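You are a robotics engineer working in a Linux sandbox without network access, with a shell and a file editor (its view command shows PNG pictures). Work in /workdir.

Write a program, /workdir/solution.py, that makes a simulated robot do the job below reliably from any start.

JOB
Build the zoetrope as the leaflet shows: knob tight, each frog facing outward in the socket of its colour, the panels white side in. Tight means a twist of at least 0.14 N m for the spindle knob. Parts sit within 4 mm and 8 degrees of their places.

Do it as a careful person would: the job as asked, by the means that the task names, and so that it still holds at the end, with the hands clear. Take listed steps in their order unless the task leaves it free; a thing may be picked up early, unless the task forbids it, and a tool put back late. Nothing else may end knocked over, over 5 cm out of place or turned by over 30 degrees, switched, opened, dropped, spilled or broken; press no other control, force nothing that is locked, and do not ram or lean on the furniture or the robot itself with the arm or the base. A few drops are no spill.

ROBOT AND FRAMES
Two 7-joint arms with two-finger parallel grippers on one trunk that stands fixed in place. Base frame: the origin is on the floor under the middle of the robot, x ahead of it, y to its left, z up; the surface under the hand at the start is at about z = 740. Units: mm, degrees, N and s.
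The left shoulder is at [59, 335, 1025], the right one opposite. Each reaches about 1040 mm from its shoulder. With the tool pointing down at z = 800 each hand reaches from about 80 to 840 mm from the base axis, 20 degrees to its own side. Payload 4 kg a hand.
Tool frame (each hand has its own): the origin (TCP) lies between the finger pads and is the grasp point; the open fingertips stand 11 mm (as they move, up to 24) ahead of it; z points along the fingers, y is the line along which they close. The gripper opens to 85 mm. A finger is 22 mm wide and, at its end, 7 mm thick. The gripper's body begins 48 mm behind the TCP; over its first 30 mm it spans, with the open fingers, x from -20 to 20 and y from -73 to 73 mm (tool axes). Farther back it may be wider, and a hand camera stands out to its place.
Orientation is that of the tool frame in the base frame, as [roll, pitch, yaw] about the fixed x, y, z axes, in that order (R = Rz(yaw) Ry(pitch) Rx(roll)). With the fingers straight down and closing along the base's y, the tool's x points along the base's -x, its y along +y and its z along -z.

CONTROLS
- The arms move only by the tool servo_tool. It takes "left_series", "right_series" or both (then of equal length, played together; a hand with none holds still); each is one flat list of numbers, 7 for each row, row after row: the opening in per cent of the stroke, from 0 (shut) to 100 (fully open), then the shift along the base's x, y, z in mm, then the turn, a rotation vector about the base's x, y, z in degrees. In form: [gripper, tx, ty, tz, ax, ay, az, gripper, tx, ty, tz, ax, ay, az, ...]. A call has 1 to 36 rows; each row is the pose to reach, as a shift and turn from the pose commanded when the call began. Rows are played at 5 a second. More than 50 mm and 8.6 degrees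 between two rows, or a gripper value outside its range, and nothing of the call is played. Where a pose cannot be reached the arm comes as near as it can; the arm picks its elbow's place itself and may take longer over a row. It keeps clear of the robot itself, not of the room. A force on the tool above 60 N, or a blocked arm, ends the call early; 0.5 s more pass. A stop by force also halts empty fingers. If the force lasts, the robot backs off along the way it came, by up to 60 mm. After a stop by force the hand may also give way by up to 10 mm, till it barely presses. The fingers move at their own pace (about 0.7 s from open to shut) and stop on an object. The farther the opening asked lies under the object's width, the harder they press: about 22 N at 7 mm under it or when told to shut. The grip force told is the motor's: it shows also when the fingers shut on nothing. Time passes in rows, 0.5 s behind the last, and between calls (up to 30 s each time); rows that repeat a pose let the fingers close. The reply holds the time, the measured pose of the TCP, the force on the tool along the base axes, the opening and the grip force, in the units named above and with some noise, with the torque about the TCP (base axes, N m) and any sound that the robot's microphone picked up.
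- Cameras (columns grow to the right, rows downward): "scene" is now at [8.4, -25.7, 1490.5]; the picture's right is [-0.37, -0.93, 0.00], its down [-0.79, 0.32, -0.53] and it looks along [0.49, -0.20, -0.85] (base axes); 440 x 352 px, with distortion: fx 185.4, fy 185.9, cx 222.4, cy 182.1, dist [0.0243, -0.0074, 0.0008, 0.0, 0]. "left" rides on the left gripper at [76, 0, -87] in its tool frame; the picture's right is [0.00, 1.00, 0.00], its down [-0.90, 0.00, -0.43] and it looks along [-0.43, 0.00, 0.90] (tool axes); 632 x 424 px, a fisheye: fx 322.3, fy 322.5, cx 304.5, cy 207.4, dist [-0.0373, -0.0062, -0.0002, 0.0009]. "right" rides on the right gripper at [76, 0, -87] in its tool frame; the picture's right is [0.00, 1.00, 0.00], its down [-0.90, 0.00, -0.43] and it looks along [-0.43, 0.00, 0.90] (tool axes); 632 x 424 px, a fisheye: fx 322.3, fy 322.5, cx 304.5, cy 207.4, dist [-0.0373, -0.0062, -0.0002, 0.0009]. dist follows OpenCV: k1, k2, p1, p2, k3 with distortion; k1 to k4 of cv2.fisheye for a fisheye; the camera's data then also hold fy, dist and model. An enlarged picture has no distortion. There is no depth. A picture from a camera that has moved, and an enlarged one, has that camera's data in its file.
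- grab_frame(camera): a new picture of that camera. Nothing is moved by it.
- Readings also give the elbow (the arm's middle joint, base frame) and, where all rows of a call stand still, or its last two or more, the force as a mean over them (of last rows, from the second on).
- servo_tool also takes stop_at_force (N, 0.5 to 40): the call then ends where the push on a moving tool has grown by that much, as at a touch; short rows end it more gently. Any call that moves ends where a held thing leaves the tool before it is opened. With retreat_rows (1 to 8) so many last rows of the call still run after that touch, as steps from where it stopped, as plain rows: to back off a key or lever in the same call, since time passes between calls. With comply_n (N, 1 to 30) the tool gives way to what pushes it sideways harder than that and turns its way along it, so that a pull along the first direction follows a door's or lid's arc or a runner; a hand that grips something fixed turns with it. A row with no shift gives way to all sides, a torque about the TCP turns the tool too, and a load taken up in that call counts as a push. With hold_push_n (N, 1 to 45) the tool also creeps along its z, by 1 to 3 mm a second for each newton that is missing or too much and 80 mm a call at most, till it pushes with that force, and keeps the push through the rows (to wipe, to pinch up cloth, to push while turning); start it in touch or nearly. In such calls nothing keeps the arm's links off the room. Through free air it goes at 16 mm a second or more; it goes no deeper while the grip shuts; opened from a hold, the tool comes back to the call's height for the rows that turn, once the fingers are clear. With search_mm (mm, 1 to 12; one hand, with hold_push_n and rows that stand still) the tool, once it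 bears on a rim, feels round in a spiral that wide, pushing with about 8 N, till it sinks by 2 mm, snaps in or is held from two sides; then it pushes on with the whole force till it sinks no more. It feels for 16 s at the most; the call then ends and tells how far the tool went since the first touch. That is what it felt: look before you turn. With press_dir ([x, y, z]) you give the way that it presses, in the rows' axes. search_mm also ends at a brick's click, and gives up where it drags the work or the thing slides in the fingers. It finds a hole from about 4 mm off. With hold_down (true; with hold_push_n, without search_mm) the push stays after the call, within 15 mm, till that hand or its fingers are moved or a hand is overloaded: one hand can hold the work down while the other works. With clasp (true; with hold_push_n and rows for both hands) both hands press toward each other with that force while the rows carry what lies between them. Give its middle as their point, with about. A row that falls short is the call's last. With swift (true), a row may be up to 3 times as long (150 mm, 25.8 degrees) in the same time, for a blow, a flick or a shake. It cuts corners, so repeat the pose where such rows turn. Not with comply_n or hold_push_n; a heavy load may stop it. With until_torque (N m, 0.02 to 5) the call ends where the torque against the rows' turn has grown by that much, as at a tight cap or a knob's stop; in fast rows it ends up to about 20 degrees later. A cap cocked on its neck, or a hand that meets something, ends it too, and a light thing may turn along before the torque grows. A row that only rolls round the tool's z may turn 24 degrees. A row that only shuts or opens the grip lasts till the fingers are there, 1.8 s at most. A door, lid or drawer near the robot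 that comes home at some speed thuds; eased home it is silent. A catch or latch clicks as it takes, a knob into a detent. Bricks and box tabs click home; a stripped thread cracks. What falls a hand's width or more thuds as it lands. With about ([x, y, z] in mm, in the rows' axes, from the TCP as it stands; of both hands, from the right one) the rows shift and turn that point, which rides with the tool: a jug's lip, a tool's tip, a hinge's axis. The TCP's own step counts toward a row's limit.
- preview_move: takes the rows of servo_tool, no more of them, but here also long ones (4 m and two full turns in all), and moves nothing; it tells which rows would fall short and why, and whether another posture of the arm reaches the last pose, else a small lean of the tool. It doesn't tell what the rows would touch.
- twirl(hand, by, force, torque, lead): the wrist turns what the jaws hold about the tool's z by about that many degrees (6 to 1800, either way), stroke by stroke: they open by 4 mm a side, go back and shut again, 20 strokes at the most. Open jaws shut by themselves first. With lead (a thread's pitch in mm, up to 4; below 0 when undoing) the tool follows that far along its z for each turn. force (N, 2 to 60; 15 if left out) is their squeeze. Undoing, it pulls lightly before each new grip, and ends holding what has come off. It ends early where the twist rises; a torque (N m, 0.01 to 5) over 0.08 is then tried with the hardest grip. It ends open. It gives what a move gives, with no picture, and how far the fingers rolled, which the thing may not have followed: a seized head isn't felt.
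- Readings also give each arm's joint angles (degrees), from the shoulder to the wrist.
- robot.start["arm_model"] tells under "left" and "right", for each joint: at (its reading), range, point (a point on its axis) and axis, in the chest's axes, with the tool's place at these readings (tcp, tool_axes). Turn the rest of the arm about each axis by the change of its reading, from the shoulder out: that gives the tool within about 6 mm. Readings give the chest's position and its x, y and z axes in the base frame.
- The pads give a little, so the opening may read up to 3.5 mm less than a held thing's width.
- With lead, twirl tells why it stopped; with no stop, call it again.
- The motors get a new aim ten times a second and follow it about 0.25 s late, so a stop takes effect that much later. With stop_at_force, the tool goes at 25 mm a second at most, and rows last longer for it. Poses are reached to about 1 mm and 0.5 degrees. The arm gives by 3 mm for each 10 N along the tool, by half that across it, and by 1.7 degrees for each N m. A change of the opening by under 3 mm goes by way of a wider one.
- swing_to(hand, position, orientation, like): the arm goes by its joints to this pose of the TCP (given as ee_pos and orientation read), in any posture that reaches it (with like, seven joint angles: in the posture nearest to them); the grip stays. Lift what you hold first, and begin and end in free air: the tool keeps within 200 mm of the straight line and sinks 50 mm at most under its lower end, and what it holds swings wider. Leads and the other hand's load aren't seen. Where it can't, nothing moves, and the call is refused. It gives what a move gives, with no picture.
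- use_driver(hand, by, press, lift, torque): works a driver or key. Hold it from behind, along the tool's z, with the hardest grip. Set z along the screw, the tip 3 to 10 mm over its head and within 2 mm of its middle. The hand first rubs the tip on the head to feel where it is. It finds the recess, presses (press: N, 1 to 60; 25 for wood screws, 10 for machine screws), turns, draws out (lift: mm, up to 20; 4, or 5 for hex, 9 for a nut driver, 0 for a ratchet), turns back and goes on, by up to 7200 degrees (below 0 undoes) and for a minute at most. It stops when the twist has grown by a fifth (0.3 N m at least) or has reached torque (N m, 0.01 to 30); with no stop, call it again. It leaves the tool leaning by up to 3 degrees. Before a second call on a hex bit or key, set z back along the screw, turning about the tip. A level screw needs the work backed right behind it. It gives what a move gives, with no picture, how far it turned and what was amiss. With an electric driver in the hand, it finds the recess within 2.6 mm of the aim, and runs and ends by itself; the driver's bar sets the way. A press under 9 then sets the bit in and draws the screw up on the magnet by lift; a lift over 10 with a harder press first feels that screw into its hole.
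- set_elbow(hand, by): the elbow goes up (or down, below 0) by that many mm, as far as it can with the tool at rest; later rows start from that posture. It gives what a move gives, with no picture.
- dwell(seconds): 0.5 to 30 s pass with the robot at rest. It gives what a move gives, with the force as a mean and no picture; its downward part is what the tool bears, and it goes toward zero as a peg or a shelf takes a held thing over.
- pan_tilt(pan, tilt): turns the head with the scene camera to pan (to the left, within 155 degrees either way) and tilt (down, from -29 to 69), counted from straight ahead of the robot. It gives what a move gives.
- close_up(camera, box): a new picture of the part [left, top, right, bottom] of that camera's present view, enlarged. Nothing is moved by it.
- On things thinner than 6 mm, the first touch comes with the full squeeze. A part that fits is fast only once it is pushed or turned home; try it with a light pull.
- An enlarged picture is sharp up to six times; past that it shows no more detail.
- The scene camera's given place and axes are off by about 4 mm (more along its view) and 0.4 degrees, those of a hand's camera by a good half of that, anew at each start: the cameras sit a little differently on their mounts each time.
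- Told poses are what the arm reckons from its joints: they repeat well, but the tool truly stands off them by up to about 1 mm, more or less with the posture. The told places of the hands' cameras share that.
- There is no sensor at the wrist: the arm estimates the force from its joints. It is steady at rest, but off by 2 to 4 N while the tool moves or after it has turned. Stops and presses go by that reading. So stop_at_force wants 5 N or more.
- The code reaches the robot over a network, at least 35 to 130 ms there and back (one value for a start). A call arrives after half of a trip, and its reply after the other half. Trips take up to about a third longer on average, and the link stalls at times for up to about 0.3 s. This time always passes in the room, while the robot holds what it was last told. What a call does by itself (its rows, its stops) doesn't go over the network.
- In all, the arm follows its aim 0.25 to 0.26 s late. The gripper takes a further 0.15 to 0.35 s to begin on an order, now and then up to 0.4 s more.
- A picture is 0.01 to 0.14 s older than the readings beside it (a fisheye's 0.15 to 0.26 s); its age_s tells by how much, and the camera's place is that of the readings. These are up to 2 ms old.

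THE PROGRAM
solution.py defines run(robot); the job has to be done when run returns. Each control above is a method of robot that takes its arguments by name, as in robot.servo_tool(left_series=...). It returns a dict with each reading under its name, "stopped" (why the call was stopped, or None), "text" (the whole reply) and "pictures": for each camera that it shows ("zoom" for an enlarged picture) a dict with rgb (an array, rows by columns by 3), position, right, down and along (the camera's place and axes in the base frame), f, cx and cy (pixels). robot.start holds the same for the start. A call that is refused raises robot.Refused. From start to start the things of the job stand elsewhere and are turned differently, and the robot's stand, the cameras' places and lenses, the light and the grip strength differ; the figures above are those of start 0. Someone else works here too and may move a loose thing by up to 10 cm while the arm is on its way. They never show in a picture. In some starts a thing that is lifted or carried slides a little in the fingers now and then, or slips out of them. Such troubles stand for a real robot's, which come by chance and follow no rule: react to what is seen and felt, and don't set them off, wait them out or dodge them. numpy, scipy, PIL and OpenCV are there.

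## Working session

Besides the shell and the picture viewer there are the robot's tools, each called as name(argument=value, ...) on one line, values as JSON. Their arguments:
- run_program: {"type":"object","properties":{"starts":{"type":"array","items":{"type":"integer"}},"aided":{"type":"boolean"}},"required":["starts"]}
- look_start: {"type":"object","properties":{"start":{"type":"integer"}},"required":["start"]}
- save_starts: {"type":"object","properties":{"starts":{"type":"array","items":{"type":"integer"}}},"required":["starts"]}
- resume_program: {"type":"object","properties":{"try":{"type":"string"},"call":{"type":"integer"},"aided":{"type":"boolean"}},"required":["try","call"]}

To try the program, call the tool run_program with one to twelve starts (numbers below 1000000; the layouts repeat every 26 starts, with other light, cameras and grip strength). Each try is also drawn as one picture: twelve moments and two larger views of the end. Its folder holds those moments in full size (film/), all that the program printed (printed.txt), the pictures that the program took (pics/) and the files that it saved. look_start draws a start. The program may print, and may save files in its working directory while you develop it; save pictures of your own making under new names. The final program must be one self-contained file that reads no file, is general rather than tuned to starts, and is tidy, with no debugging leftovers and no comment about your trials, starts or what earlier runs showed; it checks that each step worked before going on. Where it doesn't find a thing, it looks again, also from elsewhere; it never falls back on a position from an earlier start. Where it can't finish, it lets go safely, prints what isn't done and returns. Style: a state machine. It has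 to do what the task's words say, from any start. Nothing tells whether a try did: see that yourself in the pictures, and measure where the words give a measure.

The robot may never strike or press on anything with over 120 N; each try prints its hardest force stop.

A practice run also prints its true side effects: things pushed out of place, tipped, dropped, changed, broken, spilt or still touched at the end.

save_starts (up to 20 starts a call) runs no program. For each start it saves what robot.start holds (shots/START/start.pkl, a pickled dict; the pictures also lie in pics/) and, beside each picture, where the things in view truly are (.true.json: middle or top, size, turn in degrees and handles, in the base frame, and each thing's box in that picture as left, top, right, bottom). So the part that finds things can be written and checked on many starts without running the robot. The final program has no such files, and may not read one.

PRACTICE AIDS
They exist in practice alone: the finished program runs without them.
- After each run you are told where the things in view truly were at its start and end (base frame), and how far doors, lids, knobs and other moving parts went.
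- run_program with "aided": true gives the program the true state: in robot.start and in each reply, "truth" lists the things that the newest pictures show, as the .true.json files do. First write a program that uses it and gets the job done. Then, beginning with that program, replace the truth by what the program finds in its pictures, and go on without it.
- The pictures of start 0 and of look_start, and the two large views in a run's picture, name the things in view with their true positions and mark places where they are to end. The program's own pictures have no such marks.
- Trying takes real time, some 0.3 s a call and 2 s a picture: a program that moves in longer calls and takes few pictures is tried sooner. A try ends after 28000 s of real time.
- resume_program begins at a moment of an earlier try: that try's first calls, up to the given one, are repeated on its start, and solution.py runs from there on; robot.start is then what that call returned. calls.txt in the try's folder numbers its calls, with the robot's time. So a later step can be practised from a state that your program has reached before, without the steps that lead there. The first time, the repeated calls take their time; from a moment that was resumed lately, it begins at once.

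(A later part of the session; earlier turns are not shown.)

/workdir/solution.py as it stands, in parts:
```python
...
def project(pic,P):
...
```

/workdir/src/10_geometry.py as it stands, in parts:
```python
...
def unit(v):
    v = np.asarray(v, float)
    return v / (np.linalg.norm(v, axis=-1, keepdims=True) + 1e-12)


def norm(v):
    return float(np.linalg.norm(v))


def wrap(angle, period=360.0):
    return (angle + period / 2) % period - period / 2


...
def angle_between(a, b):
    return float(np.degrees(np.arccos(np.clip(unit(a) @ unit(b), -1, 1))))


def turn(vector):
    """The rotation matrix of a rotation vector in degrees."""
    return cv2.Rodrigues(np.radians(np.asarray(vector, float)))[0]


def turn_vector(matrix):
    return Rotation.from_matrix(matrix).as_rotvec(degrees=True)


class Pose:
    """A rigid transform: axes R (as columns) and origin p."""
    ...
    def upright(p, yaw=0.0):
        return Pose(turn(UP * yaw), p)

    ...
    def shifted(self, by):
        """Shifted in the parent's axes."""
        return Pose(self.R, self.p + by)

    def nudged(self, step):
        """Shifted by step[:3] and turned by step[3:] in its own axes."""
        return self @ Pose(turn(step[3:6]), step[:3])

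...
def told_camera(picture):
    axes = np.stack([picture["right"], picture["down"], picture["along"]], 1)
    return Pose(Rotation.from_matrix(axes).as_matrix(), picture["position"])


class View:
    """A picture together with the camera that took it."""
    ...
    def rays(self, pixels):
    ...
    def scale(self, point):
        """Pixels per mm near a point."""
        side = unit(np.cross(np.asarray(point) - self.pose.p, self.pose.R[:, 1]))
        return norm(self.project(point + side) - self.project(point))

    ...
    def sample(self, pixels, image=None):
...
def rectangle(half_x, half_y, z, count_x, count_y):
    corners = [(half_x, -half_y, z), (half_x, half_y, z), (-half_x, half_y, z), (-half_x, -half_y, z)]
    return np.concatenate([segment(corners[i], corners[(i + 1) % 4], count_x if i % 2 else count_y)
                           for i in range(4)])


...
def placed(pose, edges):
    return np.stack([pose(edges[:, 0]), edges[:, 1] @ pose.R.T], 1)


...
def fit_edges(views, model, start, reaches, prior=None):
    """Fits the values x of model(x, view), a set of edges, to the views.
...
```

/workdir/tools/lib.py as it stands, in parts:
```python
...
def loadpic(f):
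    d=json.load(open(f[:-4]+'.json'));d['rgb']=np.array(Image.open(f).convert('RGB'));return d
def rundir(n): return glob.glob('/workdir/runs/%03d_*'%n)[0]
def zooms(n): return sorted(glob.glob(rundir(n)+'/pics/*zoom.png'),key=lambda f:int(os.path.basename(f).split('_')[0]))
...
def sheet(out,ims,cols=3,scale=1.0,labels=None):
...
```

```bash
cd /workdir; cat > tools/kin.py <<'E'
from lib import *
for s in (0,1,12):
  d=pickle.load(open(f'/workdir/shots/{s}/start.pkl','rb'))
  for h in ('left','right'):
    m=d['arm_model'][h]
    T=Pose();out=[]
    for a,p,ax in zip(m['at'],m['point'],m['axis']):
        out.append((T(p),T.R@ax))
        R=turn(-a*unit(ax));T=T@Pose(R,p-R@np.array(p))
    tool=T@Pose(np.array(m['tool_axes']).T,m['tcp'])
    if s==0:
        for o in out: print(o)
    print(h,tool.p,tool.R.round(2).tolist())
    tp=Pose(Rotation.from_euler('xyz',d[h+'_orientation'],degrees=True).as_matrix(),d[h+'_ee_pos'])
M={h:[] for h in ('left','right')}
for s in range(26):
  d=pickle.load(open(f'/workdir/shots/{s}/start.pkl','rb'))
  for h in M:
    tp=Pose(Rotation.from_euler('xyz',d[h+'_orientation'],degrees=True).as_matrix(),d[h+'_ee_pos'])
    m=tp.inv()@told_camera(d['pictures'][h]);p=d['pictures'][h]
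    M[h].append(np.r_[m.p,np.degrees(m.R[[0,2],0]),np.degrees(np.arctan2(-m.R[0,2],m.R[2,2])),p['f'],p['cx'],p['cy']])
  p=d['pictures']['scene']
  if s<6: print(p['position'],p['f'],p['cx'],p['cy'],p['dist']*100,p['rgb'].shape,M['left'][-1],M['right'][-1])
for h in M: print(np.mean(M[h],0),np.std(M[h],0))
E
python3 tools/kin.py
```

```text
(array([  60. ,  330. , -128.4]), array([ 0.,  0., -1.]))
(array([ 60.04, 335.35,   0.  ]), array([-0.,  1.,  0.]))
(array([ 60.04, 341.7 , 210.39]), array([0., 0., 1.]))
(array([ 60.03, 335.33, 420.77]), array([0., 1., 0.]))
(array([ 60.03, 328.94, 629.17]), array([0., 0., 1.]))
(array([ 60.03, 328.75, 735.12]), array([ 0.,  1., -0.]))
(array([ 60.07, 328.63, 902.62]), array([0., 0., 1.]))
left [  60.08  328.62 1044.62] [[-1.0, -0.0, 0.0], [0.0, -1.0, 0.0], [0.0, 0.0, 1.0]]
(array([  60. , -330. , -128.4]), array([0., 0., 1.]))
(array([  60.02, -335.32,    0.  ]), array([-0.,  1.,  0.]))
(array([  60.06, -341.77,  210.43]), array([-0., -0., -1.]))
(array([  60.09, -335.33,  420.79]), array([0., 1., 0.]))
(array([  60.13, -328.96,  629.14]), array([-0., -0., -1.]))
(array([  60.16, -328.8 ,  735.18]), array([ 0.,  1., -0.]))
(array([  60.23, -328.55,  902.68]), array([ 0., -0., -1.]))
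right [  60.27 -328.48 1044.68] [[-1.0, -0.0, -0.0], [0.0, -1.0, 0.0], [-0.0, 0.0, 1.0]]
left [  60.08  328.71 1044.62] [[-1.0, -0.0, 0.0], [0.0, -1.0, 0.0], [0.0, 0.0, 1.0]]
right [  60.01 -328.68 1044.71] [[-1.0, 0.0, -0.0], [-0.0, -1.0, -0.0], [-0.0, -0.0, 1.0]]
left [  59.89  328.61 1044.55] [[-1.0, 0.0, -0.0], [-0.0, -1.0, 0.0], [-0.0, 0.0, 1.0]]
right [  60.15 -328.69 1044.64] [[-1.0, 0.0, 0.0], [-0.0, -1.0, -0.0], [0.0, -0.0, 1.0]]
[   8.4  -25.7 1490.5] 185.4 222.4 182.1 [ 2.43 -0.74  0.08  0.    0.  ] (352, 440, 3) [ 75.6   -0.2  -86.9   -0.11   0.01  25.4  322.3  304.5  207.4 ] [ 75.85  -0.43 -87.53  -0.12   0.01  25.44 322.3  304.5  207.4 ]
[  16.7  -11.1 1495.2] 206.0 222.4 182.1 [ 2.43 -0.74  0.08  0.    0.  ] (352, 440, 3) [ 75.6    0.02 -86.5    0.03  -0.02  25.53 322.3  304.5  207.4 ] [ 76.05  -0.11 -87.57   0.01   0.    25.51 322.3  304.5  207.4 ]
[   7.9  -14.8 1486.6] 185.8 222.4 182.1 [ 2.43 -0.74  0.08  0.    0.  ] (352, 440, 3) [ 75.8    0.2  -86.3    0.05  -0.11  25.58 322.3  304.5  207.4 ] [ 76.4    0.5  -87.6    0.06  -0.15  25.56 322.3  304.5  207.4 ]
[  14.3  -17.4 1494. ] 201.7 222.4 182.1 [ 2.43 -0.74  0.08  0.    0.  ] (352, 440, 3) [ 75.85   0.15 -86.73   0.05  -0.02  25.45 322.3  304.5  207.4 ] [ 75.4   -0.09 -87.9    0.04  -0.06  25.47 322.3  304.5  207.4 ]
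[  17.5   -1.7 1495.4] 212.3 222.4 182.1 [ 2.43 -0.74  0.08  0.    0.  ] (352, 440, 3) [ 75.55  -0.08 -86.23  -0.03  -0.01  25.46 322.3  304.5  207.4 ] [ 75.35   0.22 -87.53   0.02  -0.02  25.48 322.3  304.5  207.4 ]
[   5.8  -28.  1488.8] 207.9 222.4 182.1 [ 2.43 -0.74  0.08  0.    0.  ] (352, 440, 3) [ 76.2    0.   -86.3   -0.05   0.11  25.52 322.3  304.5  207.4 ] [ 76.     0.33 -87.1    0.03   0.08  25.44 322.3  304.5  207.4 ]
[ 75.71  -0.01 -86.46   0.     0.01  25.48 322.3  304.5  207.4 ] [0.16 0.16 0.18 0.06 0.06 0.05 0.   0.   0.  ]
[ 75.83   0.03 -87.45  -0.     0.01  25.47 322.3  304.5  207.4 ] [0.43 0.35 0.18 0.07 0.05 0.07 0.   0.   0.  ]
```

```bash
cd /workdir; cat > src/20_robot.py <<'E'
# --------------------------------------------------------------------------
# The robot: arms, grippers and cameras
# --------------------------------------------------------------------------

SIDES = ("left", "right")
STROKE = 85.0
LENS = np.array([76.0, 0.0, -87.0])


class Setback(Exception):
    """A step did not work; the state machine looks again and repeats it."""


def fingers_down(yaw, pitch=0.0):
    """Tool axes with the camera side at this heading; pitch lowers the camera side."""
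    return turn(UP * yaw) @ np.diag([1.0, -1.0, -1.0]) @ turn(-EY * pitch)


def tip_ahead(width):
    """How far the fingertips stand ahead of the TCP at this opening."""
    return np.sqrt(57.15 ** 2 - (width / 2 - 5) ** 2) - 32.4


def eased(count):
    """Fractions of a move for so many rows, gentle at both ends."""
    t = np.arange(1, count + 1) / count
    return t if count < 4 else t - 0.35 * np.sin(2 * np.pi * t) / (2 * np.pi)


class Camera:
    """One of the three cameras, with the correction found for its mount."""

    def __init__(self, rig, name):
        self.rig, self.name = rig, name
        self.error = Pose()
        self.lens = View(rig.robot.start["pictures"][name]) if name in rig.robot.start["pictures"] else self.frame()

    def frame(self):
        self.lens = View(self.rig.robot.grab_frame(camera=self.name)["pictures"][self.name], self.error)
        return self.lens

    def zoom(self, point, radius):
        """A close-up of the ball with this centre and radius."""
        if self.name in SIDES:
            arm = self.rig.arms[self.name]
            self.lens.told = arm.pose @ arm.mount
        self.lens.pose = self.lens.told @ self.error
        middle = np.clip(self.lens.project(point), 12, self.lens.size - 13)
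        half = max(10.0, radius * self.lens.scale(np.asarray(point, float)))
        box = np.r_[np.maximum(middle - half, 0), np.minimum(middle + half, self.lens.size)]
        reply = self.rig.robot.close_up(camera=self.name, box=[int(round(b)) for b in box])
        return View(reply["pictures"]["zoom"], self.error)


class Arm:
    """One arm: its readings, its reach and its moves."""

    def __init__(self, rig, side):
        self.rig, self.side = rig, side
        self.sign = 1.0 if side == "left" else -1.0
        model = rig.robot.start["arm_model"][side]
        joints = np.array(model["point"])
        self.shoulder = np.r_[joints[0, :2], joints[1, 2]] + rig.reading["chest position"]
        self.upper, self.fore = norm(joints[3] - joints[1]), norm(joints[5] - joints[3])
        self.hand = norm(model["tcp"] - joints[5])
        self.opening = min(STROKE, self.width)
        self.camera = Camera(rig, side)
        self.mount = self.pose.inv() @ self.camera.lens.told

    def _read(self, name):
        return np.array(self.rig.reading[f"{self.side}_{name}"], float)

    @property
    def pose(self):
        axes = Rotation.from_euler("xyz", self._read("orientation"), degrees=True).as_matrix()
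        return Pose(axes, self._read("ee_pos"))

    @property
    def width(self):
        return float(self._read("grip_width"))

    @property
    def force(self):
        return self._read("contact_force")

    @property
    def torque(self):
        return self._read("torque")

    @property
    def joints(self):
        return self._read("joint angles")

    # Kinematics, with the small sideways offsets of the links left out.

    def postures(self, pose, swivels):
        """Joint angles that reach a pose, for each swing of the elbow from straight up."""
        wrist = pose.p - self.hand * pose.R[:, 2] - self.shoulder
        span = np.clip(norm(wrist), 120.0, self.upper + self.fore - 0.1)
        out = unit(wrist)
        side = unit(np.cross(UP, out))
        along = (span ** 2 + self.upper ** 2 - self.fore ** 2) / (2 * span)
        a = np.radians(np.asarray(swivels, float))[:, None]
        elbow = out * along + np.sqrt(self.upper ** 2 - along ** 2) * (
            np.cos(a) * np.cross(out, side) + np.sin(a) * side)
        links = [UP + 0 * elbow, unit(elbow), unit(out * span - elbow), pose.R[:, 2] + 0 * elbow]
        hinges = [EY] + [unit(np.cross(links[i], links[i + 1])) for i in range(3)] + [-pose.R[:, 1]]
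        angles = np.zeros((len(elbow), 7))
        for i in range(4):
            sine = (np.cross(hinges[i], hinges[i + 1]) * links[i]).sum(-1)
            angles[:, 2 * i] = np.arctan2(sine, (hinges[i] * hinges[i + 1]).sum(-1))
        for i in range(3):
            angles[:, 2 * i + 1] = np.arccos(np.clip((links[i] * links[i + 1]).sum(-1), -1, 1))
        return np.degrees(angles) * [-self.sign, 1, self.sign, 1, self.sign, 1, self.sign]

    def best_posture(self, pose):
        """The easiest joint angles for a pose, and the room they leave (below 0: out of reach)."""
        swivels = np.arange(-60.0, 61.0, 15.0)
        q = self.postures(pose, swivels)
        span = norm(pose.p - self.hand * pose.R[:, 2] - self.shoulder)
        room = np.min([120 - q[:, 1], 141 - q[:, 3], 114 - q[:, 5], q[:, 5] - 12,
                       (150 - abs(q[:, 4])) / 2, (165 - abs(q[:, 0])) / 2, (165 - abs(q[:, 2])) / 2,
                       np.full(len(q), (self.upper + self.fore - 4 - span) / 2)], 0)
        best = np.argmax(np.minimum(room, 20) - 0.12 * abs(swivels))
        return q[best], float(room[best])

    def room(self, *poses):
        return min(self.best_posture(pose)[1] for pose in poses)

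    def wrist_angle(self, pose):
        return float(self.postures(pose, [0.0])[0, 6])

    def leg(self, start, end, wrist):
        """The way between two poses that keeps the last joint in its range.

        Returns the pose as a function of the fraction done, and the angle turned.
        """
        lean = angle_between(start.R[:, 2], end.R[:, 2]) * unit(np.cross(start.R[:, 2], end.R[:, 2]))
        roll = turn_vector((turn(lean) @ start.R).T @ end.R)[2]

        def at(t):
            return Pose(turn(lean * t) @ start.R @ turn(UP * roll * t), start.p + t * (end.p - start.p))

        if start.gap(end)[0] > 25 or abs(roll) > 6:
            for t in np.linspace(0, 1, 9):
                wrist += wrap(self.wrist_angle(at(t)) - wrist)
            if abs(wrist) > (181 if abs(roll) > 20 else 200):
                roll -= 360 * np.sign(wrist) * self.sign
                wrist -= 360 * np.sign(wrist)
        return at, np.hypot(norm(lean), roll), wrist

    # Moves.

    def play(self, poses, origin=None, openings=None, **options):
        """One servo call through these poses; origin is the pose taken as commanded now."""
        origin = origin or self.pose
        openings = openings or [self.opening] * len(poses)
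        self.opening = openings[-1]
        series = []
        for pose, opening in zip(poses, openings):
            series += [np.clip(100 * opening / STROKE, 0, 100), *(pose.p - origin.p), *turn_vector(pose.R @ origin.R.T)]
        return self.rig.call("servo_tool", **{f"{self.side}_series": [float(v) for v in series]}, **options)

    def move(self, *targets, pace=36.0, rest=1):
        """Goes through free air along straight legs; pace is the mean mm per row."""
        origin = start = self.pose
        wrist, poses = self.joints[6], []
        for target in targets:
            at, angle, wrist = self.leg(start, target, wrist)
            count = int(np.ceil(max(norm(target.p - start.p) / pace, angle / 6.2, 1)))
            poses += [at(t) for t in eased(count)]
            start = target
        poses += [start] * rest
        for batch in np.array_split(np.arange(len(poses)), -(-len(poses) // 21)):
            reply = self.play([poses[i] for i in batch], origin)
            if reply["stopped"]:
                raise Setback(f"the {self.side} arm was stopped: {reply['stopped']}")
            origin = poses[batch[-1]]
        distance, angle = self.pose.gap(start)
        if distance > 4 or angle > 2.5:
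            raise Setback(f"the {self.side} arm fell short by {distance:.0f} mm and {angle:.0f} degrees")

    def settle(self, target, within=0.3):
        """Takes out what is left of the error after a move."""
        for _ in range(3):
            distance, angle = self.pose.gap(target)
            if distance < within and angle < 0.35:
                break
            self.move(target, pace=10.0)

    def shift(self, by, pace=10.0, rest=0, **options):
        """A straight move, counted from the commanded pose, that may end in touch."""
        count = int(np.clip(np.ceil(norm(by) / pace), 1, 36 - rest))
        fractions = list(np.arange(1, count + 1) / count) + [1.0] * rest
        return self.play([self.pose.shifted(np.asarray(by) * t) for t in fractions], **options)

    def grip(self, *openings, rest=3):
        """Takes the fingers through these openings with the tool at rest."""
        openings = list(openings) + [openings[-1]] * rest
        return self.play([self.pose] * len(openings), openings=openings)

    def viewpoint(self, point, yaw, distance, pitch=0.0, aside=14.0):
        """The tool pose that shows a point at this distance, aside degrees off the tool's z."""
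        axes = fingers_down(yaw, pitch)
        sight = np.array([-np.sin(np.radians(aside)), 0.0, np.cos(np.radians(aside))])
        return Pose(axes, np.asarray(point, float) - axes @ (LENS + distance * sight))


class Rig:
    """The robot with its latest readings."""

    def __init__(self, robot):
        self.robot = robot
        self.reading = dict(robot.start)
        self.arms = {}
        for side in SIDES:
            self.arms[side] = Arm(self, side)
        self.head = Camera(self, "scene")

    def call(self, control, **arguments):
        reply = getattr(self.robot, control)(**arguments)
        self.reading.update(reply)
        return reply

    def other(self, arm):
        return self.arms["left" if arm.side == "right" else "right"]
E
cat > tools/debug.py <<'E'

# ---- development-only tracing, left out of the final build
import time as _time, pickle as _pickle, os as _os
np.set_printoptions(precision=1,suppress=True,linewidth=200)
class _Trace:
    def __init__(s,robot):
        s._r=robot;s.start=dict(robot.start);s.Refused=robot.Refused;s.n=0;s.t0=_time.time();s.nz=0
        if 'arm_model' not in s.start: s.start['arm_model']=_ARM
        s.start.setdefault('pictures',{})
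    def __getattr__(s,name):
        f=getattr(s._r,name)
        def g(**k):
            s.n+=1
            r=f(**k)
            if name in('close_up','grab_frame'):
                if name=='close_up': s.nz+=1
                print(f"  #{s.n} {name} {k.get('camera')} z{s.nz-1}")
                return r
            h=k.get('hand') or ('left' if 'left_series' in k else 'right')
            ex={a:b for a,b in r.items() if not a.startswith(('left_','right_','chest','head')) and 'joints allow' not in a and a not in('text','truth','pictures','time') and b is not None}
            op={a:b for a,b in k.items() if not a.endswith('series') and a!='hand'}
            if h+'_ee_pos' in r:
                print(f"  #{s.n} t{r['time']} w{_time.time()-s.t0:.0f} {name[:5]} {h[0]} {r[h+'_ee_pos']} {r[h+'_orientation']} F{r[h+'_contact_force']} T{r[h+'_torque'][2]} w{r[h+'_grip_width']}/{r[h+'_finger_force']} q{[int(v) for v in r[h+'_joint angles']]} {op or ''} {ex or ''}".replace(', ',','))
            else: print(f"  #{s.n} {name}",r['text'])
            return r
        return g
E
python3 - <<'E'
import pickle
d=pickle.load(open('/workdir/shots/0/start.pkl','rb'))
open('/workdir/tools/debug.py','a').write('_ARM='+repr(d['arm_model'])+'\n')
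E
cat > tools/exp.sh <<'E'
#!/bin/bash
# builds solution.py from src + tracing + the experiment on stdin
cd /workdir; (for f in src/*.py; do cat $f; echo; echo; done; cat tools/debug.py; cat) > solution.py; python3 -m py_compile solution.py
E
chmod +x tools/exp.sh; tools/exp.sh <<'E'
def run(robot):
    rig=Rig(_Trace(robot));L,R=rig.arms['left'],rig.arms['right']
    for a in (L,R):
        for y in (-45,45): a.camera.zoom(a.pose([3,y,2]),22)
    C=np.array([495,-567,760.])
    for yaw,pitch,d in ((170,0,250),(80,0,250),(-10,0,250),(-100,0,250),(-20,30,250),(-20,-30,250),(70,30,200),(70,-30,250)):
        R.move(R.viewpoint(C,yaw,d,pitch),rest=2)
        v=R.camera.zoom(C,80);print('mount',(R.pose.inv()@v.told).p)
    R.move(R.viewpoint(C,90,330))
    # the gripper from the side
    for roll in (0,90):
        sight=unit(np.array([450,0,1150])-rig.head.lens.pose.p)
        Rm=np.stack([np.cross(sight,-EY),sight,-EY],1); Rm=Rotation.from_matrix(Rm).as_matrix()@turn(UP*roll)
        L.move(Pose(Rm,[450,0,1150]))
        for w in (85,30):
            L.grip(w)
            v=rig.head.zoom(L.pose([0,0,-100]),140)
            v=rig.head.zoom(L.pose([0,0,-20]),70)
            print('GP',L.pose.R.tolist(),L.pose.p.tolist())
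    L.grip(85)
    L.move(Pose(fingers_down(-90),[450,150,1000]))
    for t in robot.start['truth']:
        if t['name']!='hopping frog': continue
        P=np.array(t['centre']);a=L if P[1]>-50 else R
        print('FROG',t)
        if a is R: L.move(Pose(fingers_down(-90),[450,350,1000]))
        else: R.move(Pose(fingers_down(90),[450,-450,1000]))
        n=0
        for yaw in range(-170,180,57):
            for pitch in (45,30,15,0):
                T=a.viewpoint(P,yaw,260,pitch,aside=20)
                wr=T([0,0,-310]);ln=T(LENS)
                if a.room(T)>6 and abs(a.wrist_angle(T))<170 and ((wr[0]<660 and ln[0]<660) or ln[1]>140):
                    try: a.move(a.pose.shifted(UP*20),T.shifted(UP*20),T,rest=2)
                    except Setback as e: print(e)
                    a.camera.zoom(P,50);break
        a.move(Pose(fingers_down(-90*a.sign),[450,200*a.sign,1000]))
E
```

```text
(no output)
```

run_program(starts=[8], aided=true)

```text
start 8: the program crashed; ended at 276 s after 139 calls; force stops 0; side effects: none; picture: runs/007_start8/film.png
truly, at the start (base frame, mm): zoetrope foot middle [406.0, -210.0, 781.0], turned -66.0 degrees; zoetrope platter middle [495.0, -567.0, 771.0], turned -104.0 degrees; hopping frog middle [552.0, 284.0, 761.0], turned 87.0 degrees; drum panel middle [351.0, 189.0, 801.0], turned -93.0 degrees; hopping frog middle [640.0, -94.0, 767.0], turned -5.0 degrees; drum panel middle [389.0, 187.0, 801.0], turned -93.0 degrees; hopping frog middle [630.0, -192.0, 773.0], turned 58.0 degrees; drum panel middle [427.0, 185.0, 801.0], turned -93.0 degrees; hopping frog middle [310.0, 65.0, 777.0], turned -27.0 degrees; drum panel middle [465.0, 183.0, 801.0], turned -93.0 degrees; hopping frog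 middle [687.0, 148.0, 779.0], turned 126.0 degrees; drum panel middle [503.0, 181.0, 801.0], turned -93.0 degrees; hopping frog middle [365.0, 35.0, 787.0], turned -50.0 degrees; drum panel middle [541.0, 179.0, 801.0], turned -93.0 degrees; hopping frog middle [478.0, 89.0, 781.0], turned 6.0 degrees; drum panel middle [579.0, 177.0, 801.0], turned -93.0 degrees
truly, at the end (base frame, mm): zoetrope foot middle [406.0, -210.0, 781.0], turned -66.0 degrees; zoetrope platter middle [495.0, -567.0, 771.0], turned -104.0 degrees; hopping frog middle [552.0, 284.0, 761.0], turned 87.0 degrees; drum panel middle [351.0, 189.0, 801.0], turned -93.0 degrees; hopping frog middle [640.0, -94.0, 767.0], turned -5.0 degrees; drum panel middle [389.0, 187.0, 801.0], turned -93.0 degrees; hopping frog middle [630.0, -192.0, 773.0], turned 58.0 degrees; drum panel middle [427.0, 185.0, 801.0], turned -93.0 degrees; hopping frog middle [310.0, 65.0, 777.0], turned -27.0 degrees; drum panel middle [464.0, 183.0, 801.0], turned -93.0 degrees; hopping frog middle [687.0, 148.0, 779.0], turned 126.0 degrees; drum panel middle [503.0, 181.0, 801.0], turned -93.0 degrees; hopping frog middle [365.0, 35.0, 787.0], turned -50.0 degrees; drum panel middle [541.0, 179.0, 801.0], turned -93.0 degrees; hopping frog middle [478.0, 89.0, 781.0], turned 6.0 degrees; drum panel middle [579.0, 177.0, 801.0], turned -93.0 degrees
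67 degrees
  #126 close_up left z49
  #127 t250.7 w439 servo l [299.6,12.6,935.5] [-174.9,33.6,-118.2] F[-0.3,-1.4,-0.3] T0.12 w85.1/0.0 q[34,62,-84,93,-115,-117,175]  {'left hand out of reach,approached as far as the arm can': 'row 1 (row 1: joint 6,7 at its end (1 is at the shoulder); short by 11.0 mm and 0.0 degrees)'}
  #128 t253.6 w443 servo l [361.6,22.7,911.5] [168.3,36.9,-79.0] F[0.2,-1.2,0.9] T-0.08 w85.1/0.1 q[27,65,-60,60,-139,-115,175]  
the left arm fell short by 94 mm and 74 degrees
  #129 close_up left z50
  #130 t257.2 w450 servo l [401.1,89.6,917.8] [172.1,25.5,1.0] F[0.0,-0.6,1.2] T-0.21 w85.1/0.0 q[-9,50,-60,85,-160,-78,126]  
  #131 t260.4 w455 servo l [428.9,137.5,889.1] [179.5,45.3,57.8] F[1.2,0.1,1.3] T-0.3 w85.1/0.1 q[-37,69,-77,96,-156,-64,84]  
  #132 close_up left z51
  #133 t264.1 w462 servo l [342.0,82.8,935.3] [-179.8,15.0,115.0] F[0.4,-1.6,2.3] T-0.13 w85.1/0.1 q[-19,23,-70,120,-153,-39,0]  
  #134 close_up left z52
  #135 t268.3 w469 servo l [322.9,72.6,950.0] [164.2,-7.0,27.2] F[1.9,-1.5,1.0] T-0.23 w85.1/0.1 q[-19,31,-90,123,-127,-52,54]  
  #136 t272.5 w475 servo l [292.2,56.0,941.4] [-155.5,3.0,-112.7] F[0.7,-1.1,-0.6] T-0.02 w85.1/0.2 q[3,45,-99,128,-108,-80,159]  
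  #137 t274.6 w478 servo l [283.8,52.4,938.3] [-159.9,18.8,-143.2] F[-1.0,-0.3,0.9] T-0.04 w85.1/0.1 q[20,69,-116,129,-104,-117,175]  {'left hand out of reach,approached as far as the arm can': 'row 7 (row 7: joint 6,7 at its end (1 is at the shoulder); short by 1.0 mm and 7.0 degrees)'}
the left arm fell short by 23 mm and 42 degrees
  #138 close_up left z53
  #139 t275.9 w481 servo l [310.4,78.9,948.3] [-161.1,12.6,-134.5] F[0.4,-0.9,1.0] T-0.09 w85.1/0.0 q[11,71,-121,126,-106,-117,175]  {'left hand out of reach,approached as far as the arm can': 'row 3 (row 3: joint 6,7 at its end (1 is at the shoulder); short by 12.0 mm and 3.0 degrees)'}
Traceback (most recent call last):
  File "solution.py", line 544, in run
    a.move(Pose(fingers_down(-90*a.sign),[450,200*a.sign,1000]))
    ~~~~~~^^^^^^^^^^^^^^^^^^^^^^^^^^^^^^^^^^^^^^^^^^^^^^^^^^^^^^
  File "solution.py", line 433, in move
    raise Setback(f"the {self.side} arm fell short by {distance:.0f} mm and {angle:.0f} degrees")
<run_path>.Setback: the left arm fell short by 192 mm and 52 degrees
```

```bash
cd /workdir; grep -E "servo|mount|fell" runs/007_start8/printed.txt | sed 's/ F\[.* q/ q/' | cut -c1-150 | head -64; cat > tools/g1.py <<'E'
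from lib import *
Z=zooms(7)
GP=[l for l in open(rundir(7)+'/printed.txt') if l.startswith('GP')]
ims=[]
for k in range(4):
    R,p=eval(GP[k][3:].replace(']] [',']],['))
    T=Pose(R,p)
    v=View(loadpic(Z[12+2*k]))
    # rectify to the tool plane
    s=2.2
    a=np.arange(-130,130,1/s);z=np.arange(-230,40,1/s)
    A,Zz=np.meshgrid(a,z)
    P=np.stack([A,0*A,Zz],-1) if k<2 else np.stack([0*A,A,Zz],-1)
    im=(255*(v.sample(v.project(T(P)),v.rgb)/255.)**0.6).astype(np.uint8)
    for t in range(-120,130,20): cv2.line(im,(int((t+130)*s),0),(int((t+130)*s),999),(0,255,0) if t==0 else (0,120,200),1);cv2.putText(im,str(t),(int((t+130)*s),585),0,0.35,(255,0,0))
    for t in range(-220,40,20): cv2.line(im,(0,int((t+230)*s)),(999,int((t+230)*s)),(0,255,0) if t==0 else (0,120,200),1);cv2.putText(im,str(t),(0,int((t+230)*s)),0,0.35,(255,0,0))
    ims.append(im)
sheet('a',ims[1:]+[loadpic(Z[i])['rgb'][:594,:572] for i in (0,1,2)],3)
E
python3 tools/g1.py
```

```text
  #5 t3.2 w9 servo r [510.2,-569.9,915.0] [179.8,-0.1,169.9] q[-57,45,-54,83,37,70,168]  
mount [ 75.5  -0.2 -87.9]
  #7 t7.2 w15 servo r [492.6,-582.5,916.5] [-179.9,0.1,80.2] q[-50,37,-33,85,21,63,92]  
mount [ 75.4   0.4 -87.4]
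  #9 t11.3 w21 servo r [479.8,-564.1,915.5] [-180.0,0.1,-10.1] q[-35,30,-9,90,5,59,14]  
mount [ 75.8   0.2 -87.2]
  #11 t15.3 w28 servo r [497.2,-551.4,915.5] [-179.8,0.0,-99.9] q[-19,31,12,89,-7,59,-66]  
mount [ 75.8  -0.6 -87.7]
  #13 t19.4 w35 servo r [554.3,-589.7,902.8] [179.6,28.8,-20.5] q[-24,68,12,22,-6,118,9]  
mount [ 75.8   0.1 -87.8]
  #15 t22.8 w42 servo r [410.9,-535.5,886.7] [179.8,-28.6,-19.8] q[-53,16,-21,135,-34,2,49]  
mount [ 76.4  -0.2 -87.3]
  #17 t27.5 w50 servo r [504.6,-539.1,866.1] [-179.7,29.5,70.1] q[7,41,25,93,16,53,72]  
mount [ 75.4   0.3 -87.4]
  #19 t30.5 w56 servo r [464.0,-652.9,887.6] [179.9,-30.0,70.0] q[-54,47,-2,71,-23,78,131]  
mount [ 76.1   0.5 -87.5]
  #21 t32.6 w60 servo r [495.0,-563.3,993.4] [-179.9,0.3,89.8] q[-27,27,0,80,0,72,118]  
  #22 t36.8 w65 servo l [485.6,148.0,1058.9] [179.0,-26.9,-86.9] q[-13,19,-26,89,-19,68,82]  
  #23 t40.9 w69 servo l [463.0,54.1,1116.7] [123.5,43.4,25.4] q[-13,20,-16,105,-66,71,-18]  
  #24 t44.9 w74 servo l [450.5,-0.5,1150.2] [-91.1,52.6,179.7] q[-11,28,-19,113,-88,78,-75]  
  #25 t46.2 w76 servo l [450.6,-0.3,1150.2] [-91.1,52.7,179.7] q[-11,28,-19,113,-88,78,-75]  
  #28 t48.5 w81 servo l [450.6,-0.3,1150.2] [-91.1,52.7,179.7] q[-11,28,-19,113,-88,78,-75]  
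  #31 t52.5 w88 servo l [450.1,-0.1,1149.9] [90.4,37.1,0.9] q[-11,29,-20,114,-89,78,15]  
  #32 t54.8 w92 servo l [450.1,-0.1,1150.0] [90.4,37.1,0.9] q[-11,29,-20,114,-89,78,15]  
  #35 t57.3 w96 servo l [450.1,-0.1,1150.0] [90.4,37.1,0.9] q[-11,29,-20,114,-89,78,15]  
  #38 t59.6 w100 servo l [450.1,-0.1,1150.0] [90.4,37.1,0.9] q[-11,29,-20,114,-89,78,15]  
  #39 t63.0 w107 servo l [449.9,83.0,1067.5] [144.7,-20.9,-25.9] q[-4,15,-14,99,-40,64,41]  
  #40 t66.2 w112 servo l [449.6,150.2,999.7] [180.0,-0.1,-90.0] q[12,20,-17,91,6,69,59]  
  #41 t67.7 w115 servo r [449.9,-449.3,1000.4] [179.8,-0.1,90.3] q[-19,16,-2,96,0,67,106]  
  #42 t72.0 w121 servo l [463.7,268.4,890.9] [179.9,29.9,-170.2] q[16,15,-2,134,77,15,77]  
  #44 t75.5 w128 servo l [504.8,173.4,864.9] [179.8,45.3,-113.1] q[44,45,-1,92,45,69,40]  
  #46 t79.2 w135 servo l [581.7,239.7,908.0] [-179.9,14.8,-55.9] q[14,44,-1,67,10,79,37]  
  #48 t82.7 w142 servo l [604.7,284.9,909.7] [-179.8,15.0,1.0] q[7,50,7,55,-6,89,-1]  
  #50 t86.1 w148 servo l [600.2,360.3,890.0] [179.6,29.9,57.8] q[-10,55,12,54,-28,94,-35]  
  #52 t89.6 w155 servo l [501.2,393.4,863.4] [-179.5,45.2,115.3] q[-27,40,14,108,-60,66,-32]  
  #54 t93.8 w163 servo l [473.2,289.0,937.8] [160.2,-7.2,5.5] q[-8,17,0,111,-27,48,23]  
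  #55 t97.8 w168 servo l [449.9,199.4,1000.4] [179.7,-0.3,-90.1] q[6,17,-15,94,4,68,67]  
  #56 t99.6 w171 servo l [449.8,350.6,999.9] [-179.7,0.1,-90.0] q[-11,14,-10,99,2,66,90]  
  #57 t102.5 w176 servo r [490.8,-257.0,944.4] [161.8,18.9,144.5] q[-5,10,-16,123,9,20,128]  
  #58 t105.6 w180 servo r [521.5,-115.1,868.6] [179.9,45.2,-170.0] q[74,40,54,134,26,-26,122]  
  #60 t109.1 w186 servo r [593.2,-204.4,868.6] [179.8,44.9,-113.1] q[9,43,29,105,99,-65,136]  
  #62 t113.1 w193 servo r [590.3,-76.0,889.3] [-176.8,22.9,170.2] q[75,68,92,90,111,-68,5]  
  #63 t116.3 w198 servo r [588.7,15.2,869.7] [-179.5,45.1,115.2] q[67,88,107,36,123,-103,-86]  
  #65 t119.8 w205 servo r [521.3,-77.7,868.8] [-179.9,44.9,172.2] q[95,60,77,121,91,-21,25]  
  #67 t123.9 w213 servo r [449.6,-199.8,1000.2] [-180.0,-0.1,90.0] q[70,46,97,97,134,-90,-59]  
  #68 t124.8 w214 servo l [449.9,350.1,999.8] [179.8,0.3,-90.0] q[-11,14,-10,98,3,67,89]  
  #69 t129.6 w222 servo r [541.4,-207.2,903.0] [179.8,30.1,-170.2] q[58,29,58,122,106,-25,63]  
  #71 t134.1 w230 servo r [554.2,-237.3,914.4] [151.0,-13.1,99.6] q[46,33,65,119,100,-50,-16]  
  #72 t138.2 w238 servo r [572.7,-280.1,901.6] [-141.3,5.1,-38.9] q[23,44,61,109,98,-79,-146]  
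  #73 t140.2 w241 servo r [576.7,-289.6,899.0] [-146.9,26.8,-63.0] q[22,53,70,106,92,-94,-175]  {'right hand out of reach,approached as far as the arm
the right arm fell short by 28 mm and 44 degrees
  #75 t141.1 w244 servo r [576.8,-289.4,901.4] [-146.8,26.8,-62.9] q[23,55,74,106,91,-98,-175]  {'right hand out of reach,approached as far as the arm
  #76 t143.6 w248 servo r [575.7,-230.2,894.0] [171.0,9.3,-29.2] q[41,79,106,67,104,-118,-175]  {'right hand out of reach,approached as far as the arm
the right arm fell short by 149 mm and 142 degrees
  #78 t148.2 w256 servo r [541.5,-200.0,904.4] [161.2,2.0,79.6] q[70,58,93,107,113,-65,-62]  
  #79 t152.5 w263 servo r [510.8,-175.7,875.3] [-179.6,44.8,172.5] q[89,65,89,134,69,-39,57]  
  #81 t156.6 w271 servo r [450.1,-199.5,1000.4] [180.0,0.1,89.8] q[69,49,101,97,131,-93,-57]  
  #82 t158.8 w274 servo r [450.4,-450.0,999.7] [180.0,-0.1,90.0] q[35,40,91,97,139,-85,-29]  
  #83 t162.7 w281 servo l [207.4,63.0,906.3] [-175.2,41.8,-163.0] q[63,32,-49,128,59,77,10]  {'left hand out of reach,approached as far as the arm can
the left arm fell short by 37 mm and 6 degrees
  #85 t163.8 w284 servo l [208.6,61.1,925.9] [-175.5,41.5,-162.3] q[61,29,-51,126,56,78,15]  {'left hand out of reach,approached as far as the arm can
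the left arm fell short by 129 mm and 53 degrees
  #87 t167.5 w292 servo l [300.6,18.1,934.0] [-176.7,20.9,-97.9] q[31,40,-53,92,39,86,3]  
  #88 t170.2 w296 servo l [360.2,-9.4,907.1] [-179.9,30.2,-55.8] q[33,55,-40,63,26,101,-14]  
```

View /workdir/pics/a.png

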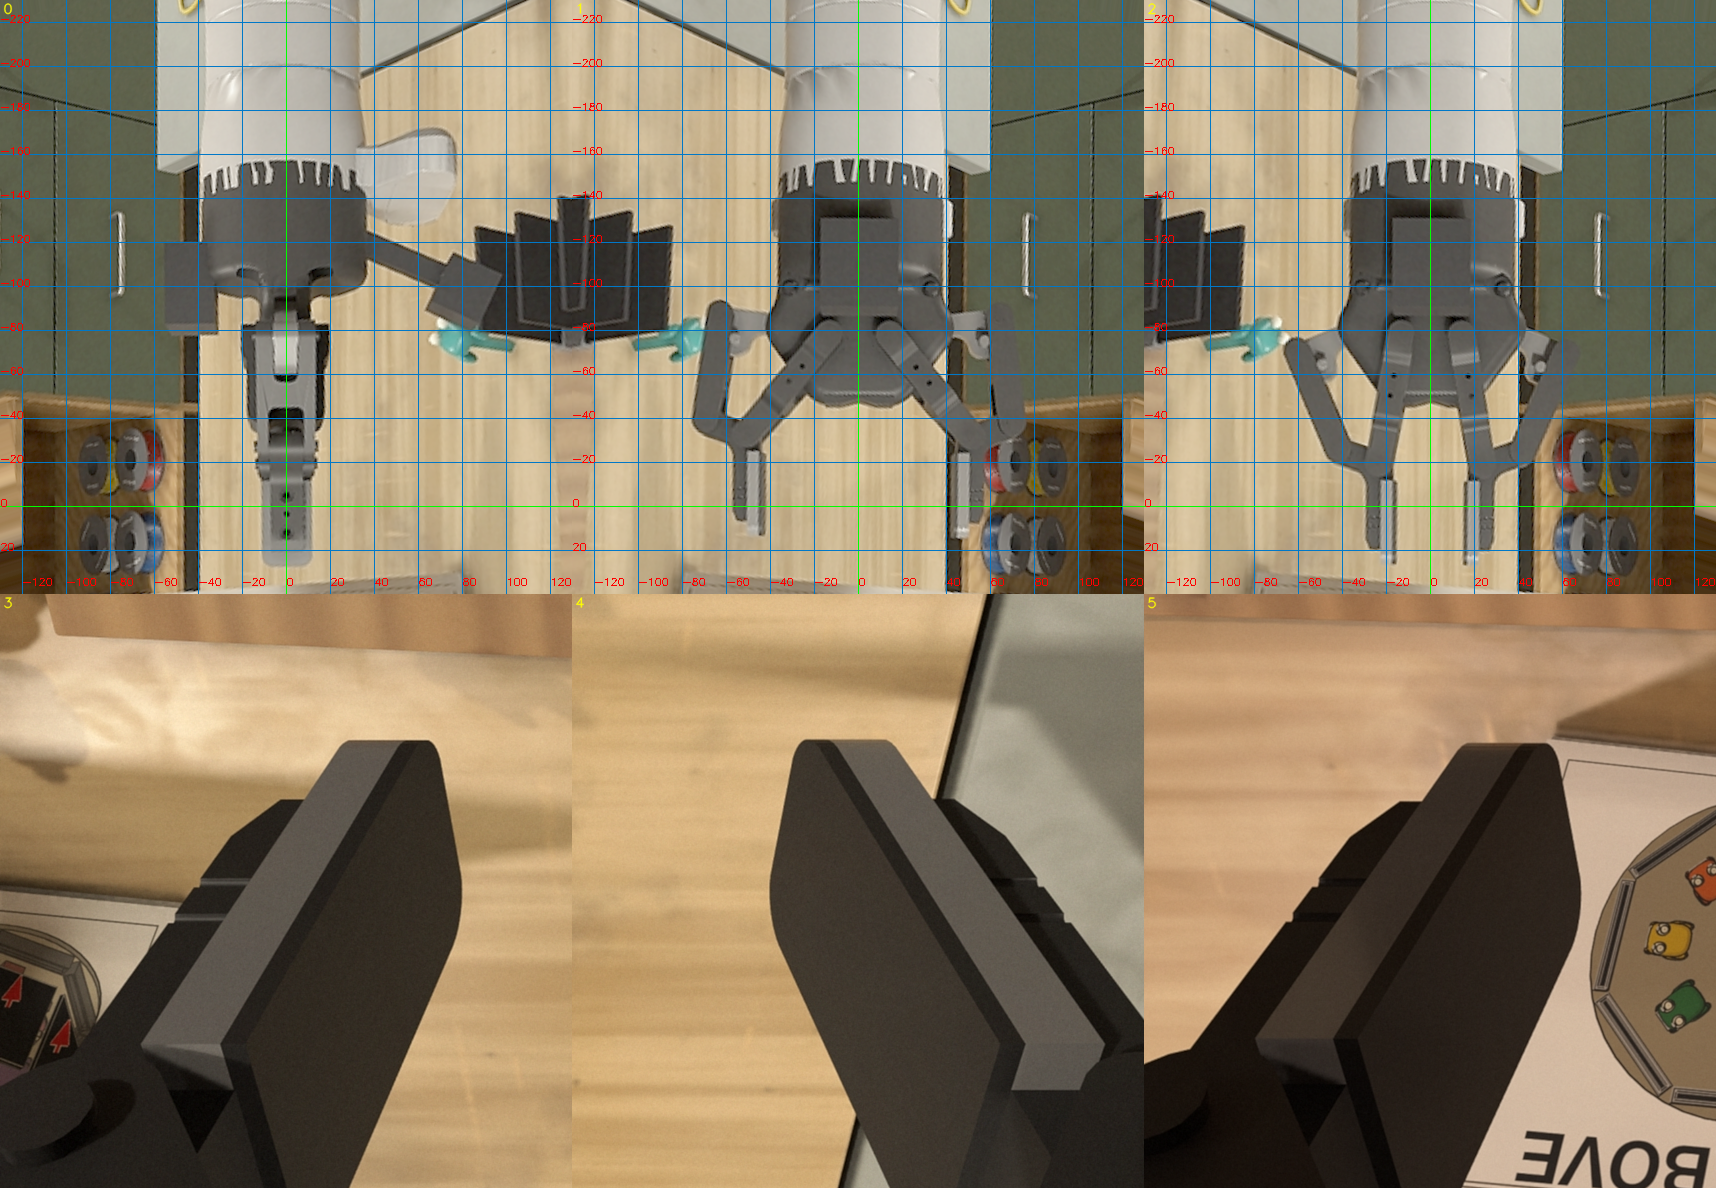

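```bash
cd /workdir; cat > tools/fit2.py <<'E'
from lib import *
Z=zooms(7)
V=[View(loadpic(f)) for f in Z[4:12]+[zooms(6)[i] for i in (0,1,4,5,8,11,13)]]
for v in V: v.c0=v.centre.copy();v.f0=v.focal.copy()
Q=[Pose.upright([0,0,0],45*k) for k in range(8)]
from functools import lru_cache
@lru_cache(200)
def shape(a,b,c,rs,hx,zs,rl,lx,ly,zl,zh,rb,hm):
    P=Pose.upright([a,b,751],c)
    e=np.concatenate([placed(Pose(p=[rs,0,0]),rectangle(hx,hx,zs,5,5)),placed(Pose(p=[rs,0,0]),rectangle(hm,hm,zs,3,3)),placed(Pose(p=[rl,0,0]),rectangle(lx,ly,zl,2,10))])
    return placed(P,np.concatenate([placed(q,e) for q in Q]+[arc(rb,zh,20)]))
def model(x,v):
    v.pose=v.told.nudged(x[3:9]);v.centre=v.c0+x[19:21];v.focal=v.f0*(1+x[21]/100)
    return shape(*x[:3],*x[9:19])
x=[495,-568,-104,0.7,0,-2.5,-.2,-.1,-.2,66,10.8,17,106,5.3,41.3,22,40,4.2,5.75,0,0,0]
for pr in (0,1000):
  x,s=fit_edges(V,model,x,[2,1,1,.5,.4],prior=[0]*19+[pr]*3)
  print(x,s)
for v in V:
    E=model(x,v);P0=v.pose
    def m(y,v): v.pose=P0.shifted(y);return E
    y,s=fit_edges([v],m,[0,0,0],[1,.5,.4]);print(v.told.p,y,round(s,2))
pickle.dump(x[3:9],open('/workdir/tools/cal8.pkl','wb'))
d=pickle.load(open(f'/workdir/shots/8/start.pkl','rb'))
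T=Pose(Rotation.from_euler('xyz',d['right_orientation'],degrees=True).as_matrix(),d['right_ee_pos'])
v=View(loadpic(Z[2]),Pose().nudged(x[3:9]));v.pose=T.inv()@v.pose
print(d['right_grip_width'],v.pose.p)
for name,uv,ax,val in (('tip outer',(1468-1144,745-594),0,11),('tip inner',(1548-1144,745-594),0,11),('base outer',(1256-1144,1039-594),0,11),('base mid',(1334-1144,1039-594),0,11),('base inner',(1358-1144,1039-594),0,11),('tip edge',(1568-1144,810-594),1,-42.5),('far edge',(1520-1144,1040-594),1,-42.5),('far edge',(1520-1144,1040-594),0,-11)):
    r=v.rays(np.array(uv));print(name,v.pose.p+r*(val-v.pose.p[ax])/r[ax])
sheet('a',[np.rot90(loadpic(f)['rgb'],2)[60:570,130:500] for f in Z[20:54]],9,0.55,list(range(20,54)))
E
python3 tools/fit2.py; grep -E "FROG|close_up" runs/007_start8/printed.txt | awk '/FROG/{printf "\n%s ",$0} /close_up/{printf "%s%s ",substr($3,1,1),$4}' | cut -c28-
```

```text
[ 494.88 -568.45 -104.24    1.49    1.58   -3.7    -0.13   -0.32    0.1    66.78   10.97   18.03  107.08    5.31   41.72   23.33   41.27    4.25    5.8    -0.17   -0.98
   -1.19] 0.8033558420298752
[ 494.88 -568.44 -104.32    1.57    1.22   -2.85   -0.1    -0.33    0.18   65.88   10.83   17.72  105.84    5.26   41.26   22.5    40.94    4.19    5.72   -0.     -0.
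   -0.  ] 0.7903357903357904
[ 435.9 -557.2 1003. ] [ 0.09  0.02 -0.32] 0.96
[ 506.  -508.1 1003.8] [0.04 0.35 0.04] 0.98
[ 554.5 -577.6 1002.6] [0.19 0.01 0.14] 0.99
[ 484.5 -626.1 1003.2] [-0.4  -0.14 -0.07] 0.97
[ 656.3 -627.3  943.2] [-0.09 -0.35  0.2 ] 0.81
[ 434.9 -543.6  999.9] [-0.11 -0.04 -0.12] 0.98
[ 542.3 -437.2  905.1] [-0.21  0.48 -0.37] 0.8
[ 471.9 -632.2 1001.4] [-0.4  -0.09  0.17] 0.98
[ 410.3 -567.1 1079.3] [0.05 0.05 0.32] 0.91
[ 410.3 -567.  1079.4] [-0.03 -0.07  0.02] 0.97
[ 575.1 -538.1 1079.1] [ 0.04 -0.01  0.23] 0.96
[ 575.1 -538.1 1079.1] [ 0.03  0.04 -0.05] 1.0
[ 313.4 -521.7  903. ] [-0.26 -0.05  0.69] 0.81
[ 313.4 -521.7  903. ] [-0.21 -0.11  0.51] 0.95
[ 384.6 -539.   930.1] [-0.65  0.63 -0.12] 0.9
85.1 [ 75.33   1.25 -90.6 ]
tip outer [ 11.   -48.54   6.18]
tip inner [ 11.   -41.65   6.15]
base outer [ 11.   -49.08 -27.16]
base mid [ 11.   -44.11 -27.17]
base inner [ 11.   -42.58 -27.17]
tip edge [  1.67 -42.5    9.59]
far edge [ -8.69 -42.5   -7.88]
far edge [-11.   -43.7   -5.61]
 rz7 rz8 rz9 rz10 rz11 sz12 sz13 sz14 sz15 sz16 sz17 sz18 sz19 
', 'centre': [552.0, 284.0, 761.0], 'size': [29.0, 33.0, 43.0], 'yaw': 87.0, 'tilt': 0, 'foot_top_z': [740.0, 783.0]} lz20 lz21 lz22 lz23 lz24 lz25 
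', 'centre': [640.0, -94.0, 767.0], 'size': [29.0, 32.0, 53.0], 'yaw': -5.0, 'tilt': 0, 'foot_top_z': [740.0, 793.0]} rz26 rz27 rz28 rz29 
', 'centre': [630.0, -192.0, 773.0], 'size': [29.0, 32.0, 65.0], 'yaw': 58.0, 'tilt': 0, 'foot_top_z': [740.0, 805.0]} rz30 rz31 rz32 rz33 
', 'centre': [310.0, 65.0, 777.0], 'size': [29.0, 32.0, 75.0], 'yaw': -27.0, 'tilt': 0, 'foot_top_z': [740.0, 815.0]} lz34 lz35 lz36 lz37 lz38 lz39 lz40 
', 'centre': [687.0, 148.0, 779.0], 'size': [29.0, 33.0, 79.0], 'yaw': 126.0, 'tilt': 0, 'foot_top_z': [740.0, 819.0]} lz41 lz42 lz43 lz44 lz45 lz46 
', 'centre': [365.0, 35.0, 787.0], 'size': [29.0, 34.0, 72.0], 'yaw': -50.0, 'tilt': 0, 'foot_top_z': [751.0, 823.0]} lz47 lz48 lz49 lz50 lz51 lz52 lz53 
```

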